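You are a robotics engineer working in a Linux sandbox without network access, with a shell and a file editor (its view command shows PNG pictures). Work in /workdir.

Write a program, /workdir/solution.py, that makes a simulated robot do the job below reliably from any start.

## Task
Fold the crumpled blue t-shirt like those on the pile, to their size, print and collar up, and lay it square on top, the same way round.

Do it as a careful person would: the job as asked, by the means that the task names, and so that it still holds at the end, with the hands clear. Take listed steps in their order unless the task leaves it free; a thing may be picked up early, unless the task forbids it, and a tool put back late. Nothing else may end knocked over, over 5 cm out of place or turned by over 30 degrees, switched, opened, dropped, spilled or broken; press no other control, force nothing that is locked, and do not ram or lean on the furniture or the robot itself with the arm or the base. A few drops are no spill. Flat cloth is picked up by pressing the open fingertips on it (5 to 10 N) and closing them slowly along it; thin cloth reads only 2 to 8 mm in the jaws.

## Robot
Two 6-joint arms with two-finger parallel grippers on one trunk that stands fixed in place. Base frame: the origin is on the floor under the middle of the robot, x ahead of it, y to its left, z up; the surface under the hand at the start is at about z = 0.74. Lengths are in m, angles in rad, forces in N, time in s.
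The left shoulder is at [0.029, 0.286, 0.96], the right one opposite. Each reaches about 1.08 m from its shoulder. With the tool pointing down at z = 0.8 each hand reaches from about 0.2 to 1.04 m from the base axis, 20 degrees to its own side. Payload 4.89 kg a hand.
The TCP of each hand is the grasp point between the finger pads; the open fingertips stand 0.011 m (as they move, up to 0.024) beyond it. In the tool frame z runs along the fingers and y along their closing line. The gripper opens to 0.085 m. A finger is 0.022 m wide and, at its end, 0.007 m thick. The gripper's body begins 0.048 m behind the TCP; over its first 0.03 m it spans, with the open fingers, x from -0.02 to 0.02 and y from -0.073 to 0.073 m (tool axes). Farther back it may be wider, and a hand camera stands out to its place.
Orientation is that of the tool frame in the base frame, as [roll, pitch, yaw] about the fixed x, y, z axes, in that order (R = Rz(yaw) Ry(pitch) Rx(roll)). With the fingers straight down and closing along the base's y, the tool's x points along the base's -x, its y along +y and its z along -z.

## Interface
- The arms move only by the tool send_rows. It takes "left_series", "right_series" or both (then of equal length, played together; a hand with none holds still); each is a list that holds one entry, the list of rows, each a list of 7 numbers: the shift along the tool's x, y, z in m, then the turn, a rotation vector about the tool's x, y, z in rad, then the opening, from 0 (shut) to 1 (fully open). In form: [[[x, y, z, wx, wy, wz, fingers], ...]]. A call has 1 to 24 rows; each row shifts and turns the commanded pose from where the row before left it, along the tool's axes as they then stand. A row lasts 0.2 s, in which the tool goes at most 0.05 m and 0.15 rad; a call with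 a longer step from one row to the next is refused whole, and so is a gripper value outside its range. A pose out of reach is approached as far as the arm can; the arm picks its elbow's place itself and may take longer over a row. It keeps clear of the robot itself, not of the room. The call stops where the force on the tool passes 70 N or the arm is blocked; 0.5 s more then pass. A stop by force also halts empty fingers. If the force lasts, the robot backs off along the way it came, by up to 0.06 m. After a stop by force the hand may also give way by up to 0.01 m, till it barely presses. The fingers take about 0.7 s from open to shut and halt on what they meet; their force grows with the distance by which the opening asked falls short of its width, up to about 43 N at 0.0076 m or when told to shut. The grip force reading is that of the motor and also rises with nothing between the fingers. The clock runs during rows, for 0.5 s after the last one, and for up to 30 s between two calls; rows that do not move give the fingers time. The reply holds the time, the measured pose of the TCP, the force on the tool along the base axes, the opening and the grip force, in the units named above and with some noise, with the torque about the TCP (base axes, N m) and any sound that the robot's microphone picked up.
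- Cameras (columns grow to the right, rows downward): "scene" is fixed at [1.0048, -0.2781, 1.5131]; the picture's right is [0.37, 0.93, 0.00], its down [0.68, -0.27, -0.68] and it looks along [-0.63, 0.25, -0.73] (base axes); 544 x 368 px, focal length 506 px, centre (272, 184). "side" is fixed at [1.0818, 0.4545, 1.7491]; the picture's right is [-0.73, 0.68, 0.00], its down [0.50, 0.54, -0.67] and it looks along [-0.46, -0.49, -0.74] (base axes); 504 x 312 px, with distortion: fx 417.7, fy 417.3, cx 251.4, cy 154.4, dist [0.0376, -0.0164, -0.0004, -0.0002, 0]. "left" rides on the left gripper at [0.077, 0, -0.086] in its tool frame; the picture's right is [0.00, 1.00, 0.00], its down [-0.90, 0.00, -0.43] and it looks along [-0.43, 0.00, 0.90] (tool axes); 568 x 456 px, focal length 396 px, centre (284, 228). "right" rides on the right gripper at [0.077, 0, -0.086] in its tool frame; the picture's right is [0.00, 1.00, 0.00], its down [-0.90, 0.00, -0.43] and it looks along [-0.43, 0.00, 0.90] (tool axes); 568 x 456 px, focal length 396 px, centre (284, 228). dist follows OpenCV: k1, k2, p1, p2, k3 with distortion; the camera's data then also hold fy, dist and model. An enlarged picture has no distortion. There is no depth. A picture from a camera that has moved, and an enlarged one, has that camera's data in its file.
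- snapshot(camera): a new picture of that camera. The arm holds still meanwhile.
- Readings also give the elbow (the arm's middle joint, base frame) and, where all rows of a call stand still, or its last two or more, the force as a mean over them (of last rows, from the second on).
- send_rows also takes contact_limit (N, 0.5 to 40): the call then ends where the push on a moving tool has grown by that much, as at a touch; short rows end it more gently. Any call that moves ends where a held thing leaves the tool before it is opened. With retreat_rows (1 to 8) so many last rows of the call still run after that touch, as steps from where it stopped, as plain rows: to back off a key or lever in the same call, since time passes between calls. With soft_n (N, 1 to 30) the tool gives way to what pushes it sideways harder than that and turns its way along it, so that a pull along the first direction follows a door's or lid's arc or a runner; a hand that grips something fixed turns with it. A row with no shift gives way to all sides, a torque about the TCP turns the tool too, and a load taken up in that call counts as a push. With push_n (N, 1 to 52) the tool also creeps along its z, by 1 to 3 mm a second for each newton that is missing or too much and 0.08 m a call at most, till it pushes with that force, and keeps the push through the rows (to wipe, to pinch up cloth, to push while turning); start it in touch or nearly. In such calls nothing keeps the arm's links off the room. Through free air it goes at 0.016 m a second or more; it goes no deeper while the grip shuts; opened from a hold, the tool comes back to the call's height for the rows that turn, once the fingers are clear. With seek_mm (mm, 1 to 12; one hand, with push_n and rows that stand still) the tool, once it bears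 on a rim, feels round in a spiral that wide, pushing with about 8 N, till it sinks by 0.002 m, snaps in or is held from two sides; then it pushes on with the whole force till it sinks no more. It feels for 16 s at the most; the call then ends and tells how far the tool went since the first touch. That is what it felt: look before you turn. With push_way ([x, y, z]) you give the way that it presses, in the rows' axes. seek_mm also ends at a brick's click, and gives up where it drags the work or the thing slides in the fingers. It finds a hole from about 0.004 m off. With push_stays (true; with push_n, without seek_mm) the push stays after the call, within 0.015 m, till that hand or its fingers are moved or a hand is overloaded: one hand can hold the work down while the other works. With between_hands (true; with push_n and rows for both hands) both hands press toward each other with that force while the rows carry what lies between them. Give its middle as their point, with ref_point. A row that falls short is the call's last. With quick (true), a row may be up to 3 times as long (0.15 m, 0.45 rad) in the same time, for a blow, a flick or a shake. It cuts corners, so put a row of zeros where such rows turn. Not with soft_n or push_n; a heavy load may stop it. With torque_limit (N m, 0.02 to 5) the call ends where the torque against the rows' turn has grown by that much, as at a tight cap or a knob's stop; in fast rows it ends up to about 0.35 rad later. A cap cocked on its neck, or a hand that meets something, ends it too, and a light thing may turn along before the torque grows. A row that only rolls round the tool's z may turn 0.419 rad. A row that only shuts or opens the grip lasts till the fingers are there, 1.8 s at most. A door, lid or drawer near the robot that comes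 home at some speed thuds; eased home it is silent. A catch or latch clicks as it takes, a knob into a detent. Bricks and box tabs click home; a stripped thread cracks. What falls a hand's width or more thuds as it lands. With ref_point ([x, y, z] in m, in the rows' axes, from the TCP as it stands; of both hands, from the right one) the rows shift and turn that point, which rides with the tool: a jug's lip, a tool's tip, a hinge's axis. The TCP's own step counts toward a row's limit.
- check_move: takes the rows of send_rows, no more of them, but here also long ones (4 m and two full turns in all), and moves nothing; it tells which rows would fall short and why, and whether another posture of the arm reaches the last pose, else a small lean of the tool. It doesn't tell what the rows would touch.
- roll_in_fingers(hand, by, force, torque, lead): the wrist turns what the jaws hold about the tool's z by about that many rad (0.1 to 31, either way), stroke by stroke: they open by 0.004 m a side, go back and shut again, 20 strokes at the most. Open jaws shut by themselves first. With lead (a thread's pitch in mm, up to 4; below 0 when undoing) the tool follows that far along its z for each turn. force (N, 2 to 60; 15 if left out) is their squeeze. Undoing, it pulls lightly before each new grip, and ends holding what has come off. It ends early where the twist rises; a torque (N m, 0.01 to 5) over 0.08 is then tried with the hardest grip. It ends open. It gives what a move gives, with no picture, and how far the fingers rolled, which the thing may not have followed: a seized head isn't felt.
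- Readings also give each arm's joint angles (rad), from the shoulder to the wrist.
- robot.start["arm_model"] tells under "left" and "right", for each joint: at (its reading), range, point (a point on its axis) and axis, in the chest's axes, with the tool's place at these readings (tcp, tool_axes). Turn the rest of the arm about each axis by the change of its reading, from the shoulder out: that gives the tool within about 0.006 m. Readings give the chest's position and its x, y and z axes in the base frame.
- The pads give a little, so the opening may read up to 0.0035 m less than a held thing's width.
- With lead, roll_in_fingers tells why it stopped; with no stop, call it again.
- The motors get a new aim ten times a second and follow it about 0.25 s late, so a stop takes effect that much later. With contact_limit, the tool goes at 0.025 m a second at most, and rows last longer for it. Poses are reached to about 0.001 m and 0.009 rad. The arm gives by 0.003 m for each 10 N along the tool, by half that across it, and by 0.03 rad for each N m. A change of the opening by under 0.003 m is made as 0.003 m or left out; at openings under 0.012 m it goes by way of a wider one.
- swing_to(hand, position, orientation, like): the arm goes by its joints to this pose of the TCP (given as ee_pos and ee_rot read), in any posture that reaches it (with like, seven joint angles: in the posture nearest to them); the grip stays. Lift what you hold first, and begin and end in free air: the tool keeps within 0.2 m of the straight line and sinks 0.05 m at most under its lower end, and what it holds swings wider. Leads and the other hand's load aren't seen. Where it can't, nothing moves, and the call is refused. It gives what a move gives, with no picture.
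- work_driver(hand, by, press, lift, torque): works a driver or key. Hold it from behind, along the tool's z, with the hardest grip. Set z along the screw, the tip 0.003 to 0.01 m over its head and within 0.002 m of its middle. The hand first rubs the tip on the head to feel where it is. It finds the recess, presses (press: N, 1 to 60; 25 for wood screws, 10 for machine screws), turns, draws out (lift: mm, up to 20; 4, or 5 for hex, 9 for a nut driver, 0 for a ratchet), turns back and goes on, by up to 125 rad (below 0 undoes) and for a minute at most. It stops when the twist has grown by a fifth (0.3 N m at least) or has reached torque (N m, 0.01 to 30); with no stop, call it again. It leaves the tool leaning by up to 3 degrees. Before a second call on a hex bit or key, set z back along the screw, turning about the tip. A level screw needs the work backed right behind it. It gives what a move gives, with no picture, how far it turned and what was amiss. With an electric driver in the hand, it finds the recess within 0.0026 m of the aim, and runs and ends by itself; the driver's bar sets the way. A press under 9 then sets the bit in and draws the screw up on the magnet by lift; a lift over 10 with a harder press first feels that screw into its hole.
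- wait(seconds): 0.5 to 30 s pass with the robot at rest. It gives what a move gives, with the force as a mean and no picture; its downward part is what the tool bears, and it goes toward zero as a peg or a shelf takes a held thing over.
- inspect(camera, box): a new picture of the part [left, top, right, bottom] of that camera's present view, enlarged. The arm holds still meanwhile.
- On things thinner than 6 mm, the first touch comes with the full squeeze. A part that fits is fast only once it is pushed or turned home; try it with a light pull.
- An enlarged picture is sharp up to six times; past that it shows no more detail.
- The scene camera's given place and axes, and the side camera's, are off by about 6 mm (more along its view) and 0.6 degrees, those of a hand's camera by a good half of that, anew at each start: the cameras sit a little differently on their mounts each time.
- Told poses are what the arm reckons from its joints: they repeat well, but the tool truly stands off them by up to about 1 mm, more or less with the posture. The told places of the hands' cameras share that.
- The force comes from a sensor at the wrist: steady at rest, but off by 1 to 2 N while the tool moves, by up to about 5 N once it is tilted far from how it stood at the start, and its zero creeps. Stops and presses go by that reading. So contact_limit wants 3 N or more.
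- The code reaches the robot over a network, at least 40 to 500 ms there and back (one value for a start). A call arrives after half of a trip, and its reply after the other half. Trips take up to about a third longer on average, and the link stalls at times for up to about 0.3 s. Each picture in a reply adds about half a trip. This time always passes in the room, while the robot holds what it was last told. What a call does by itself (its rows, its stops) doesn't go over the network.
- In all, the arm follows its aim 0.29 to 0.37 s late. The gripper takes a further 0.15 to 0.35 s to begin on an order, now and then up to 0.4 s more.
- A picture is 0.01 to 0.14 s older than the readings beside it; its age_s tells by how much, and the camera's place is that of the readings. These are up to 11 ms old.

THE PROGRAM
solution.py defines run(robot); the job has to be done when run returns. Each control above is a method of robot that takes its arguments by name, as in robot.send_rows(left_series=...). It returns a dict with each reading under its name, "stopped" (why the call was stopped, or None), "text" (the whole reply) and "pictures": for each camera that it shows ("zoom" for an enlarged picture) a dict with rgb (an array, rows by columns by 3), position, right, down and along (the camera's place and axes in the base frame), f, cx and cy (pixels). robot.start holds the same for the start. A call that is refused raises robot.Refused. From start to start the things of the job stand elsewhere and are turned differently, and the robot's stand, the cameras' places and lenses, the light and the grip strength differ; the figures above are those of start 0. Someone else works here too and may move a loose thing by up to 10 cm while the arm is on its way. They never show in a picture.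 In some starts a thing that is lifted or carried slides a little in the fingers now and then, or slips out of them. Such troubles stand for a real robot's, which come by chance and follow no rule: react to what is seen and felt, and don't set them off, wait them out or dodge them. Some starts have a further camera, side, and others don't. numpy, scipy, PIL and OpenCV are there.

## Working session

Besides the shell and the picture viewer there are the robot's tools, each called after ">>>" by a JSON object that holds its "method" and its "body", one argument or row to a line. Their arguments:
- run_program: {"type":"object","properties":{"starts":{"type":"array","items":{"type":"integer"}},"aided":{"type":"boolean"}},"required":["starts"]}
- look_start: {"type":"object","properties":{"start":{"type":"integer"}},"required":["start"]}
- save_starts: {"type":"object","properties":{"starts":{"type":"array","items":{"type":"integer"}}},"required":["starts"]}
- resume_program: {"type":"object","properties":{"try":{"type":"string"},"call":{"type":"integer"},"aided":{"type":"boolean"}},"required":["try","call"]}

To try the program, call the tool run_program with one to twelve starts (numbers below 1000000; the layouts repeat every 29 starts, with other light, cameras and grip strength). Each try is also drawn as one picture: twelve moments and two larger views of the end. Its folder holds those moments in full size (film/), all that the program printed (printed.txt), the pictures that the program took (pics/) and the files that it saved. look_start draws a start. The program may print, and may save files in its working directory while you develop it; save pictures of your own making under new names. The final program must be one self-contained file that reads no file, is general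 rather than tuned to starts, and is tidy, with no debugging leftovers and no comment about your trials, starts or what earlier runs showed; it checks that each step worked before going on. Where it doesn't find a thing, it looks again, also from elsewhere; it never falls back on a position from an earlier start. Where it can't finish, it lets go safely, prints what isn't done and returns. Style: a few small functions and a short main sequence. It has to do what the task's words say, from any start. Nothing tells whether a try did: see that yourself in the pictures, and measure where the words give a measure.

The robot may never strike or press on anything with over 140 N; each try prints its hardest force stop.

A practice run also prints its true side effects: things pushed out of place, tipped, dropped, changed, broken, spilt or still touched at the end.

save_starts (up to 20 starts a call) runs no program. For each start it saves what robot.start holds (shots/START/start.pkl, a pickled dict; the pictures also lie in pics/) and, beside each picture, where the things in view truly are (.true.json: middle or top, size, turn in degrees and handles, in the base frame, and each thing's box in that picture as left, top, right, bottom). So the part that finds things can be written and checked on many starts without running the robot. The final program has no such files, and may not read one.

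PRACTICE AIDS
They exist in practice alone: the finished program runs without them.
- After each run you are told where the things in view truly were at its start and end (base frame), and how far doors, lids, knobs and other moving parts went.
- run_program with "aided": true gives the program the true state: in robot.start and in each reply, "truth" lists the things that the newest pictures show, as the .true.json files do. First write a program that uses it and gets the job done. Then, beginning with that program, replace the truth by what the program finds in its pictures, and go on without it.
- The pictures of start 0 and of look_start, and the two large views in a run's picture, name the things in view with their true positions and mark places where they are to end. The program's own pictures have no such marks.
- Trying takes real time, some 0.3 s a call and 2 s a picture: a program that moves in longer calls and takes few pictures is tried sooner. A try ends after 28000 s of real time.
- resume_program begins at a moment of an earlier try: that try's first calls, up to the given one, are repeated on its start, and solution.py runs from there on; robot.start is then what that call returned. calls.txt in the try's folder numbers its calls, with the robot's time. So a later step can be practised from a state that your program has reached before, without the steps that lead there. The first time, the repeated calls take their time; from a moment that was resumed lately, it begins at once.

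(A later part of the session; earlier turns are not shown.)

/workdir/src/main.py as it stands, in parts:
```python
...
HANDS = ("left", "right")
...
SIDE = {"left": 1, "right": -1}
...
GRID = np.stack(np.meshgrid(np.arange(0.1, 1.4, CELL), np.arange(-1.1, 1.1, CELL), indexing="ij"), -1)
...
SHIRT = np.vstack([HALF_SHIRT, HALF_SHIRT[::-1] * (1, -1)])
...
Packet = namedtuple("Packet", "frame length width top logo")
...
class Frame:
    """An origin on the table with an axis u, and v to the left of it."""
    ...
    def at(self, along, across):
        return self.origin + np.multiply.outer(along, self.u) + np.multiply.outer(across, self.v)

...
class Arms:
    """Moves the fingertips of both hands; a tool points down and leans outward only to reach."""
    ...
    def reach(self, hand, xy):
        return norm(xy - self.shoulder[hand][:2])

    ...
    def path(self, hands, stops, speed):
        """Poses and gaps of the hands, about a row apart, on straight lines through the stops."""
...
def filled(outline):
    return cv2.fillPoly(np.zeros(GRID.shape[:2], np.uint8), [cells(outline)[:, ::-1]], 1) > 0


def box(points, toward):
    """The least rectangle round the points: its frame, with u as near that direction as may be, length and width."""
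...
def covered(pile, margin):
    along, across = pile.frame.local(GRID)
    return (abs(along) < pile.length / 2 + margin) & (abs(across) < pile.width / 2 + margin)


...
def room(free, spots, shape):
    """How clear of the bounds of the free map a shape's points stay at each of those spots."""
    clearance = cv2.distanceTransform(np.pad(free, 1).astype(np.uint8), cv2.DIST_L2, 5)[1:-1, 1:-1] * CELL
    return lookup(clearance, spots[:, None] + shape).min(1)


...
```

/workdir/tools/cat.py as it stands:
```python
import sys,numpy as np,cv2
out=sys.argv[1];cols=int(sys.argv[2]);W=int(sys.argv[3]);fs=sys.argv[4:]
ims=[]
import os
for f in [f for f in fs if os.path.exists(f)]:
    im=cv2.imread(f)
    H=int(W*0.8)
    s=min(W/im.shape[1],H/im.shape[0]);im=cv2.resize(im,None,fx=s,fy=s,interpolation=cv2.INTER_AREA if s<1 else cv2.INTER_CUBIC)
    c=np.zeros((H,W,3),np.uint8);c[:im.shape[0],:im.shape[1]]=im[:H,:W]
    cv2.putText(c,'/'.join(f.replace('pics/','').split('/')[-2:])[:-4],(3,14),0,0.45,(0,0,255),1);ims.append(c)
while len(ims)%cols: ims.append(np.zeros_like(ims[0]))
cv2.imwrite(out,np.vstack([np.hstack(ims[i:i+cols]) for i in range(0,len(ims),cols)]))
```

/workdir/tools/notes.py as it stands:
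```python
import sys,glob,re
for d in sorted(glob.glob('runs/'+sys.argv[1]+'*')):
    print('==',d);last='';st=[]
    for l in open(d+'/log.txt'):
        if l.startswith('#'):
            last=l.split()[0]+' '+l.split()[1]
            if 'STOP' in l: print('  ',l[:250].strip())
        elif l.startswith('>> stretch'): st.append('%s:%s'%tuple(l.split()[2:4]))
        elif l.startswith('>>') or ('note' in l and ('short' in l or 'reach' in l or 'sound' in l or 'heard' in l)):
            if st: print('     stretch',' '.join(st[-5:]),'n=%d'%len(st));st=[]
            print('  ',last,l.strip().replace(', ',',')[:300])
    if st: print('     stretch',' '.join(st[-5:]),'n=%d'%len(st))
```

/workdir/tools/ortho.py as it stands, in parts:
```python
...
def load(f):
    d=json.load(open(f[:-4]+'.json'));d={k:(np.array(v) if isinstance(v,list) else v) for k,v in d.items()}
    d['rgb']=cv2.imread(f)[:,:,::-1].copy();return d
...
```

View /workdir/view/a.png

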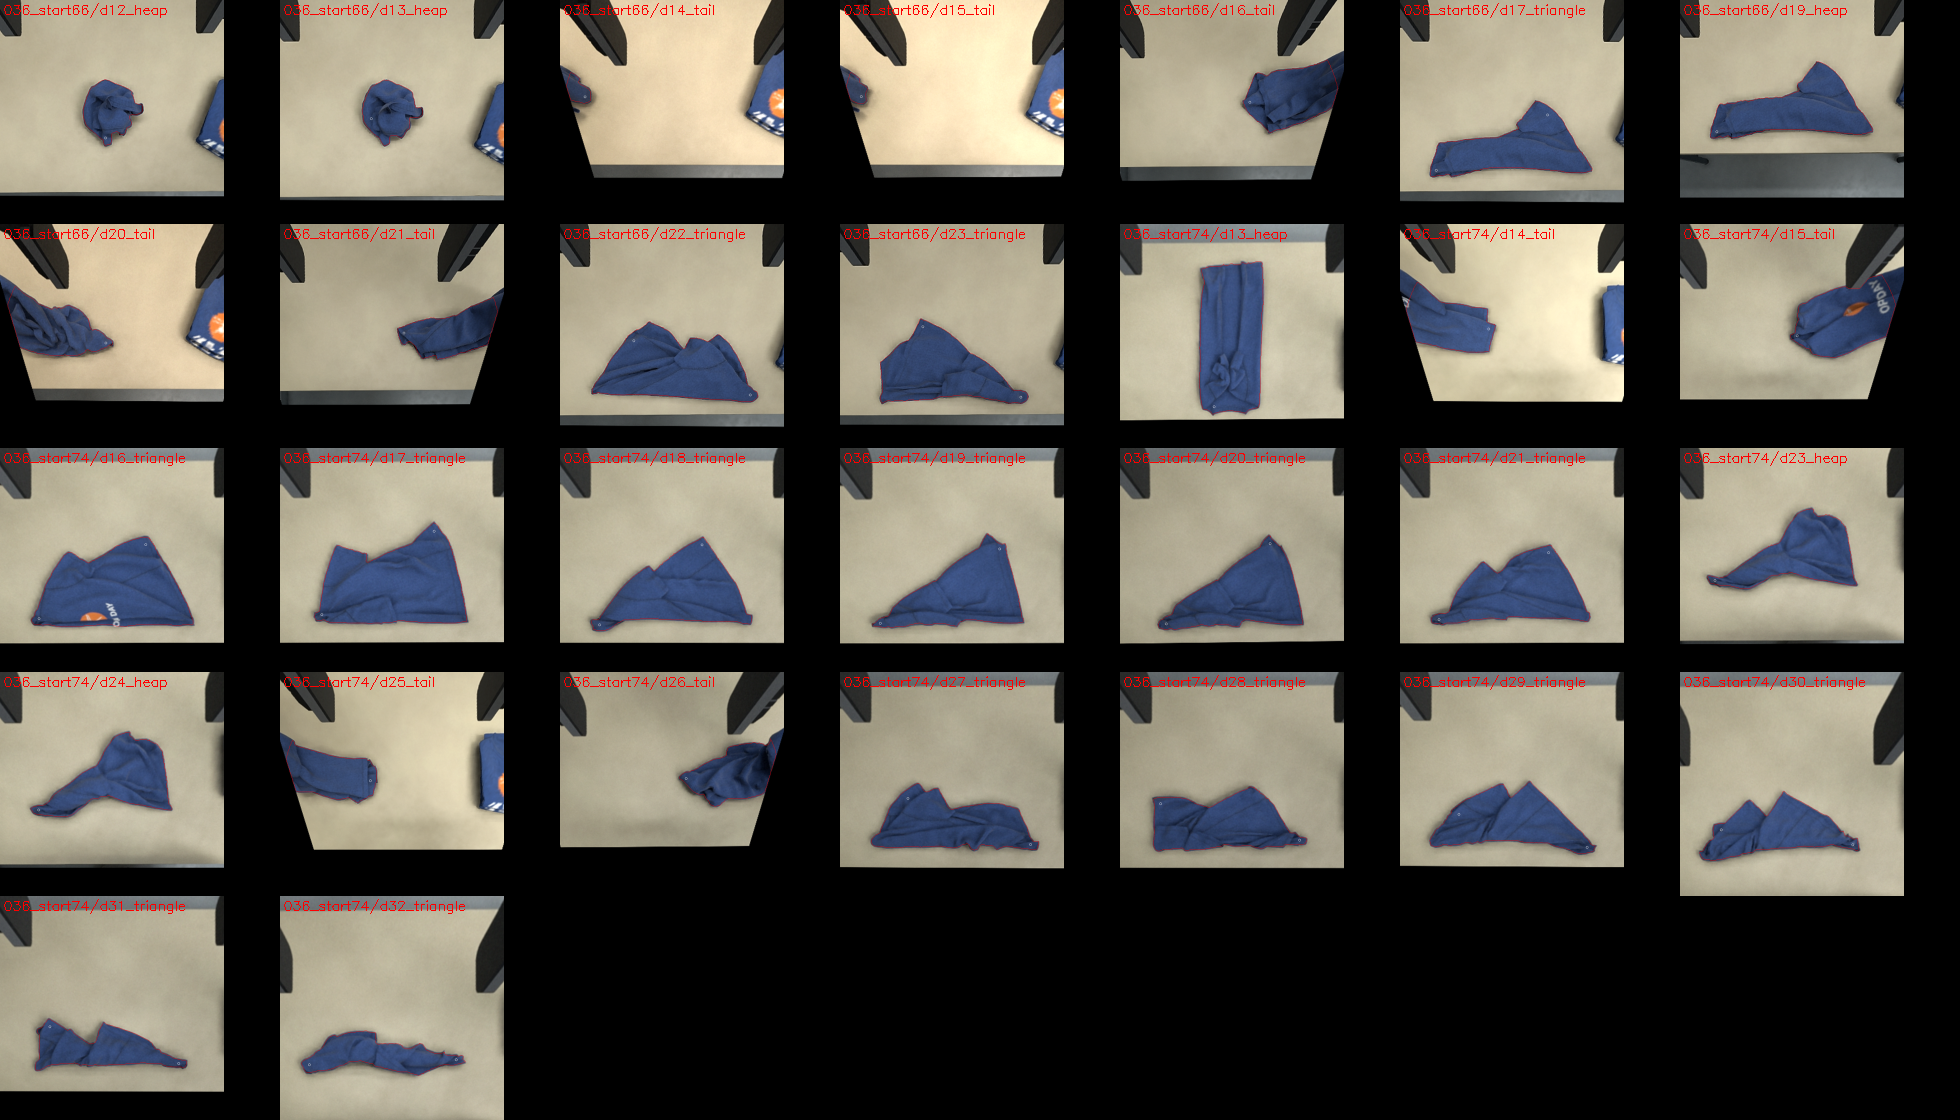

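```bash
cd /workdir/runs && python ../tools/cat.py ../view/a.png 5 390 $(ls 036_start72/d*.png | grep -v pile | head -15) $(ls 036_start73/d*.png | grep 'strip\|packet' | head -2) $(ls 036_start65/d*.png | grep 'flat' ); cd ..;  grep -h '>> cuffs' runs/03[1-6]*/log.txt | awk '{print $3}' | sort | tr '\n' ' '; python tools/notes.py 036_start72 | sed -n '1,45p' | cut -c1-150
```

```text
0.387 0.399 0.412 0.413 0.417 0.418 0.421 0.422 0.425 0.426 0.431 0.433 0.439 0.444 0.45 0.452 0.453 0.457 0.462 0.462 0.464 0.465 0.468 0.472 0.474 0.477 0.477 0.477 0.478 0.479 0.48 0.481 0.481 0.482 0.482 0.483 0.483 0.483 0.483 0.484 0.484 0.484 0.484 0.485 0.486 0.486 0.486 0.487 0.488 0.488 0.488 0.489 0.489 0.489 0.491 0.495 0.497 0.5 0.503 0.522 0.53 == runs/036_start72
    >> layout 37505 {'snap': 0,'tilt': 0.14}
   #7 t=None >> pile [0.669,-0.116] 18.435 0.237 0.206 0.777 [-0.034,0.008]
   #7 t=None >> site [0.67,0.26] -0.0 1.036 0.019999999552965164
   #11 t=18.1 >> gaps [2.5]
   #18 t=36.0 >> gaps [2.0]
     stretch 0.437:-0.12 0.461:0.74 0.485:1.43 0.509:1.31 0.533:3.2 n=5
   #29 t=None >> hem? 0.011 1.0 -1.715 0.351
   #31 t=65.2 >> gaps [5.3,2.8]
     stretch 0.263:0.39 0.275:0.71 0.287:-0.1 0.299:2.09 0.311:4.21 n=5
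   #42 t=None >> hem? 0.0 1.0 2.161 0.348
   #42 t=None >> body 0.345 0.45 0.37 1.008
   #42 t=None >> neck 0.008 0.112 0.001
   #42 t=None >> misfit 41.64 0.0
   #44 t=97.4 >> gaps [3.9,2.8]
     stretch 0.268:0.65 0.28:0.74 0.292:0.76 0.304:1.22 0.316:4.75 n=6
   #56 t=None >> hem? 0.0 1.0 1.423 0.352
   #56 t=None >> body 0.345 0.452 -2.955 -2.448
   #56 t=None >> neck 0.005 0.12 0.0
   #56 t=None >> misfit 36.0 0.0
   #58 t=131.6 >> gaps [4.5,2.5]
     stretch 0.26:-0.25 0.272:0.6 0.284:0.68 0.296:1.6 0.308:2.65 n=5
   #69 t=None >> hem? 0.006 1.0 -0.356 0.352
   #69 t=None >> body 0.344 0.463 -5.532 -4.004
   #69 t=None >> neck 0.005 0.113 0.003
   #69 t=None >> misfit 6.72 0.0
   #73 t=None >> aim -0.001 -0.005
   #75 t=None >> body 0.345 0.463 -5.602 -3.961
   #75 t=None >> neck 0.006 0.112 0.001
   #75 t=None >> flat at [0.924,0.437] [0.891,0.094]
   #79 t=171.0 >> gaps [3.1]
   #84 t=None >> hem out 0.061
   #86 t=190.8 >> gaps [4.5]
   #93 t=209.4 >> gaps [5.3]
   #98 t=None >> hem out 0.086
   #100 t=226.1 >> gaps [3.9]
   #105 t=None >> body 0.194 0.456 -2.422 -1.496
   #105 t=None >> neck -0.0 0.102 0.001
   #105 t=None >> strip 0.456 0.194 0.205 0.182 -1.959
   #105 t=None >> SETBACK the sides are not folded straight
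   #116 t=None >> pile [0.669,-0.115] 17.29 0.239 0.208 0.776 [-0.035,0.006]
   #116 t=None >> site [0.68,0.26] 0.0 1.044 0.020999999716877937
   #120 t=260.9 >> gaps [2.5]
   #127 t=279.0 >> gaps [2.5]
   #132 t=289.3 note right hand out of reach,approached as far as the arm can: row 9 (row 9: joint 3 at its end (1 is at the shoulder); short by 0.037
```

View /workdir/view/a.png

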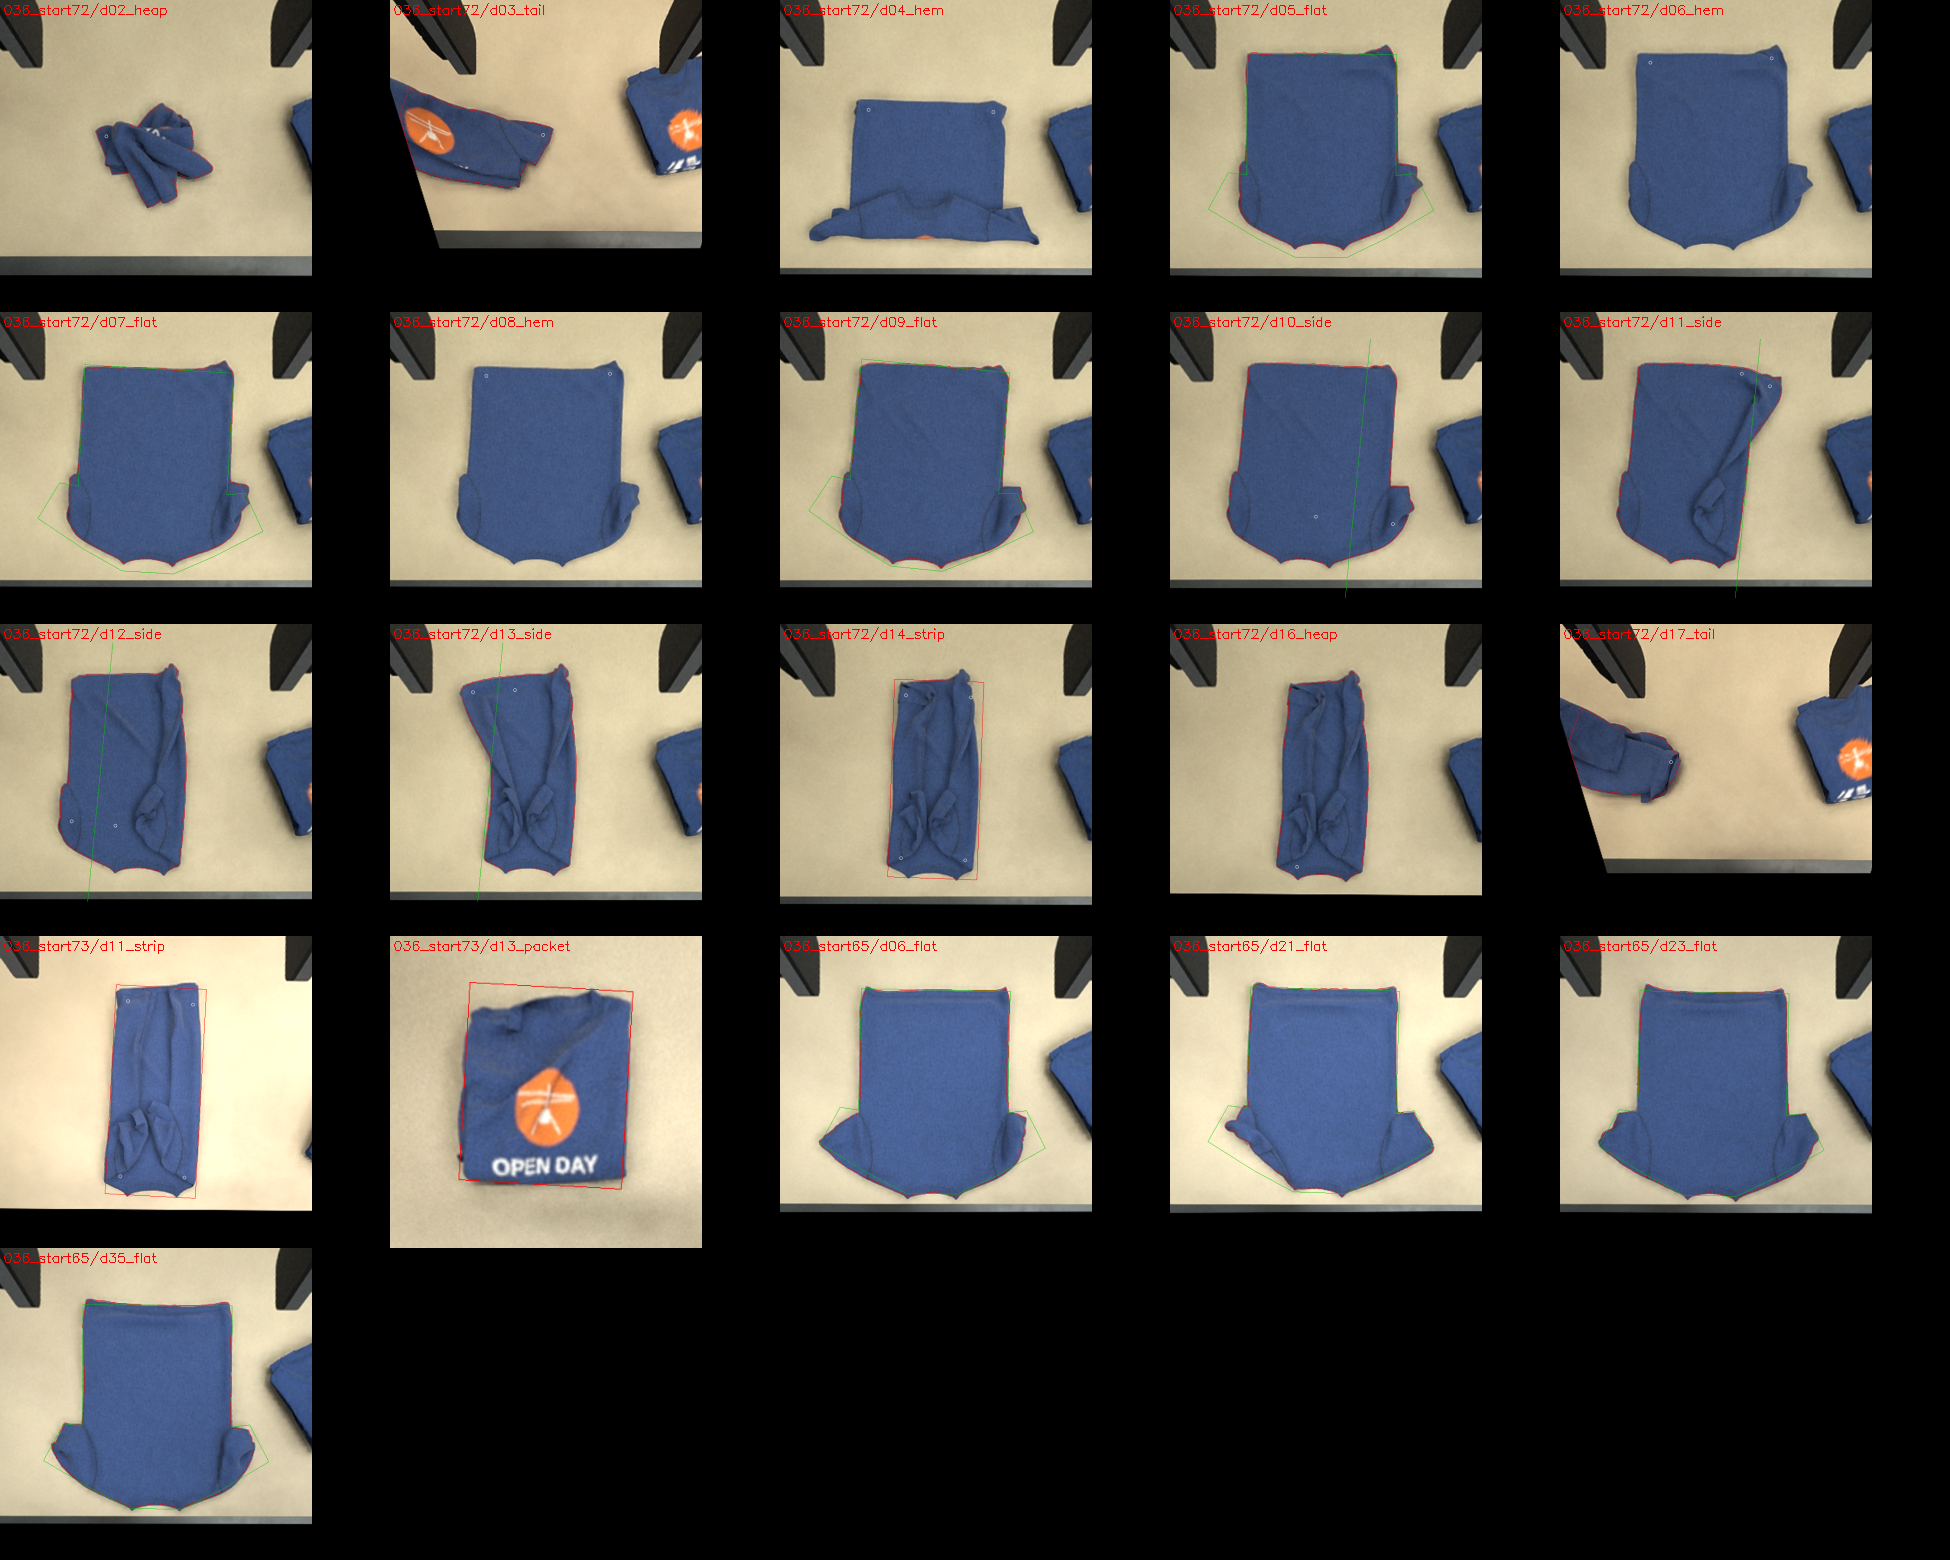

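```bash
cd /workdir && cat > tools/t13.py <<'EOF'
import sys,glob,pickle,time;sys.path.insert(0,'tools')
exec(open('src/main.py').read());exec(open('tools/dev.py').read())
T=pickle.load(open('tools/tables.pkl','rb'))
class R: start=pickle.load(open('shots/0/start.pkl','rb'))
arms=Arms(R)
for s in range(29):
    t=T[s];F=Frame(t['pile'],np.array([np.cos(t['yaw']),np.sin(t['yaw'])]));pile=Packet(F,0.239,0.206,0.78,None)
    top=filled(t['box']);out=[]
    e0=Frame((0, 0), box(GRID[top], np.array([1, 0]))[0].u)
    for a in (0,-0.15,-0.3,0.15):
        edges=Frame((0,0),e0.at(np.cos(a),np.sin(a)))
        spots = GRID[230:-150:5, 150:-150:5].reshape(-1, 2)
        shirt = edges.at(*np.vstack([SHIRT, SHIRT / 2, SHIRT * (1, 0), SHIRT * (-0.9, 0.9),[(-0.26,0.08),(-0.26,-0.08)]]).T)
        clear = room(top & ~covered(pile, 0.02), spots, shirt)
        strain = np.max([arms.reach(h, spots + edges.at(0.22, SIDE[h] * 0.06)) for h in HANDS], 0)
        cramp = np.maximum(0.37 - np.min([arms.reach(h, spots + edges.at(-0.245, SIDE[h] * 0.075)) for h in HANDS], 0), 0)
        best = np.argmin(strain + 3 * np.maximum(strain - 0.92, 0) + 9 * cramp - 2 * np.minimum(clear, 0.06) + 9 * (clear < 0.02))
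        out.append('%s %.3f %.3f'%(spots[best].round(2),strain[best],clear[best]))
    print(s,' | '.join(out))
EOF
python tools/t13.py
```

```text
0 [0.69 0.09] 0.962 0.024 | [0.7  0.07] 0.937 0.024 | [0.7  0.11] 0.927 0.022 | [0.7 0.1] 0.997 0.022
1 [0.78 0.14] 1.066 0.022 | [0.79 0.14] 1.051 0.024 | [0.79 0.16] 1.032 0.024 | [0.79 0.21] 1.133 0.024
2 [0.61 0.13] 0.913 0.058 | [0.61 0.12] 0.881 0.054 | [0.61 0.12] 0.852 0.038 | [0.59 0.13] 0.920 0.042
3 [0.67 0.2 ] 1.001 0.022 | [0.66 0.27] 1.006 0.029 | [0.65 0.25] 0.955 0.022 | [0.64 0.2 ] 1.001 0.020
4 [0.69 0.01] 0.927 0.024 | [0.7  0.05] 0.932 0.024 | [0.7  0.11] 0.927 0.022 | [0.7  0.02] 0.960 0.020
5 [0.74 0.11] 1.016 0.024 | [0.75 0.1 ] 0.996 0.020 | [0.75 0.11] 0.973 0.022 | [0.75 0.17] 1.077 0.022
6 [0.79 0.02] 1.023 0.026 | [0.8  0.06] 1.025 0.028 | [0.8  0.11] 1.019 0.026 | [0.8  0.02] 1.051 0.023
7 [0.69 0.03] 0.935 0.020 | [0.7  0.08] 0.942 0.022 | [0.7  0.11] 0.927 0.022 | [0.7  0.05] 0.973 0.024
8 [0.78 0.12] 1.056 0.022 | [0.79 0.06] 1.016 0.022 | [0.79 0.11] 1.009 0.020 | [0.79 0.12] 1.086 0.022
9 [0.74 0.  ] 0.970 0.026 | [0.75 0.06] 0.978 0.028 | [0.75 0.11] 0.972 0.024 | [ 0.74 -0.05] 0.969 0.020
10 [0.66 0.1 ] 0.940 0.022 | [0.65 0.17] 0.941 0.025 | [0.65 0.16] 0.906 0.024 | [0.65 0.1 ] 0.954 0.022
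11 [0.69 0.09] 0.963 0.022 | [0.7  0.05] 0.931 0.020 | [0.7 0.1] 0.927 0.020 | [0.7  0.09] 0.993 0.021
12 [0.61 0.12] 0.907 0.052 | [0.63 0.1 ] 0.888 0.057 | [0.63 0.16] 0.889 0.060 | [0.59 0.11] 0.909 0.022
13 [0.62 0.05] 0.883 0.060 | [0.63 0.05] 0.867 0.062 | [0.63 0.1 ] 0.862 0.058 | [0.63 0.05] 0.913 0.060
14 [0.69 0.27] 1.058 0.028 | [0.72 0.26] 1.049 0.021 | [0.7  0.33] 1.043 0.026 | [0.7 0.3] 1.110 0.025
15 [0.65 0.2 ] 0.985 0.021 | [0.62 0.15] 0.905 0.023 | [0.63 0.17] 0.894 0.056 | [0.64 0.2 ] 1.001 0.020
16 [0.59 0.1 ] 0.880 0.056 | [0.59 0.09] 0.849 0.064 | [0.59 0.09] 0.830 0.054 | [0.58 0.12] 0.906 0.060
17 [0.56 0.  ] 0.805 0.079 | [0.56 0.05] 0.804 0.084 | [0.56 0.04] 0.825 0.082 | [0.56 0.02] 0.836 0.064
18 [0.69 0.13] 0.981 0.022 | [0.7  0.11] 0.955 0.020 | [0.7  0.11] 0.927 0.022 | [0.7  0.14] 1.018 0.021
19 [0.63 0.  ] 0.868 0.060 | [0.64 0.05] 0.877 0.060 | [0.64 0.1 ] 0.872 0.058 | [ 0.64 -0.05] 0.877 0.060
20 [0.69 0.13] 0.981 0.022 | [0.7  0.12] 0.960 0.024 | [0.7  0.13] 0.936 0.022 | [0.7  0.15] 1.023 0.024
21 [0.59 0.1 ] 0.880 0.062 | [0.59 0.08] 0.844 0.062 | [0.59 0.08] 0.834 0.060 | [0.59 0.12] 0.914 0.062
22 [0.88 0.22] 1.266 0.022 | [0.9  0.21] 1.271 0.024 | [0.9 0.2] 1.256 0.021 | [0.87 0.22] 1.260 0.024
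23 [0.74 0.  ] 0.969 0.026 | [0.75 0.06] 0.979 0.026 | [0.75 0.11] 0.972 0.024 | [ 0.75 -0.01] 0.994 0.022
24 [0.61 0.12] 0.908 0.052 | [0.62 0.1 ] 0.881 0.054 | [0.63 0.12] 0.871 0.060 | [0.6  0.11] 0.918 0.028
25 [0.56 0.06] 0.834 0.064 | [0.56 0.05] 0.804 0.080 | [0.56 0.04] 0.825 0.061 | [0.56 0.08] 0.867 0.061
26 [0.78 0.02] 1.014 0.022 | [0.79 0.06] 1.016 0.022 | [0.79 0.11] 1.009 0.020 | [0.79 0.02] 1.042 0.022
27 [0.67 0.  ] 0.905 0.060 | [0.68 0.05] 0.914 0.060 | [0.67 0.07] 0.911 0.048 | [ 0.68 -0.05] 0.914 0.060
28 [0.64 0.18] 0.966 0.024 | [0.68 0.16] 0.963 0.026 | [0.64 0.21] 0.926 0.023 | [0.63 0.2 ] 0.994 0.020
```

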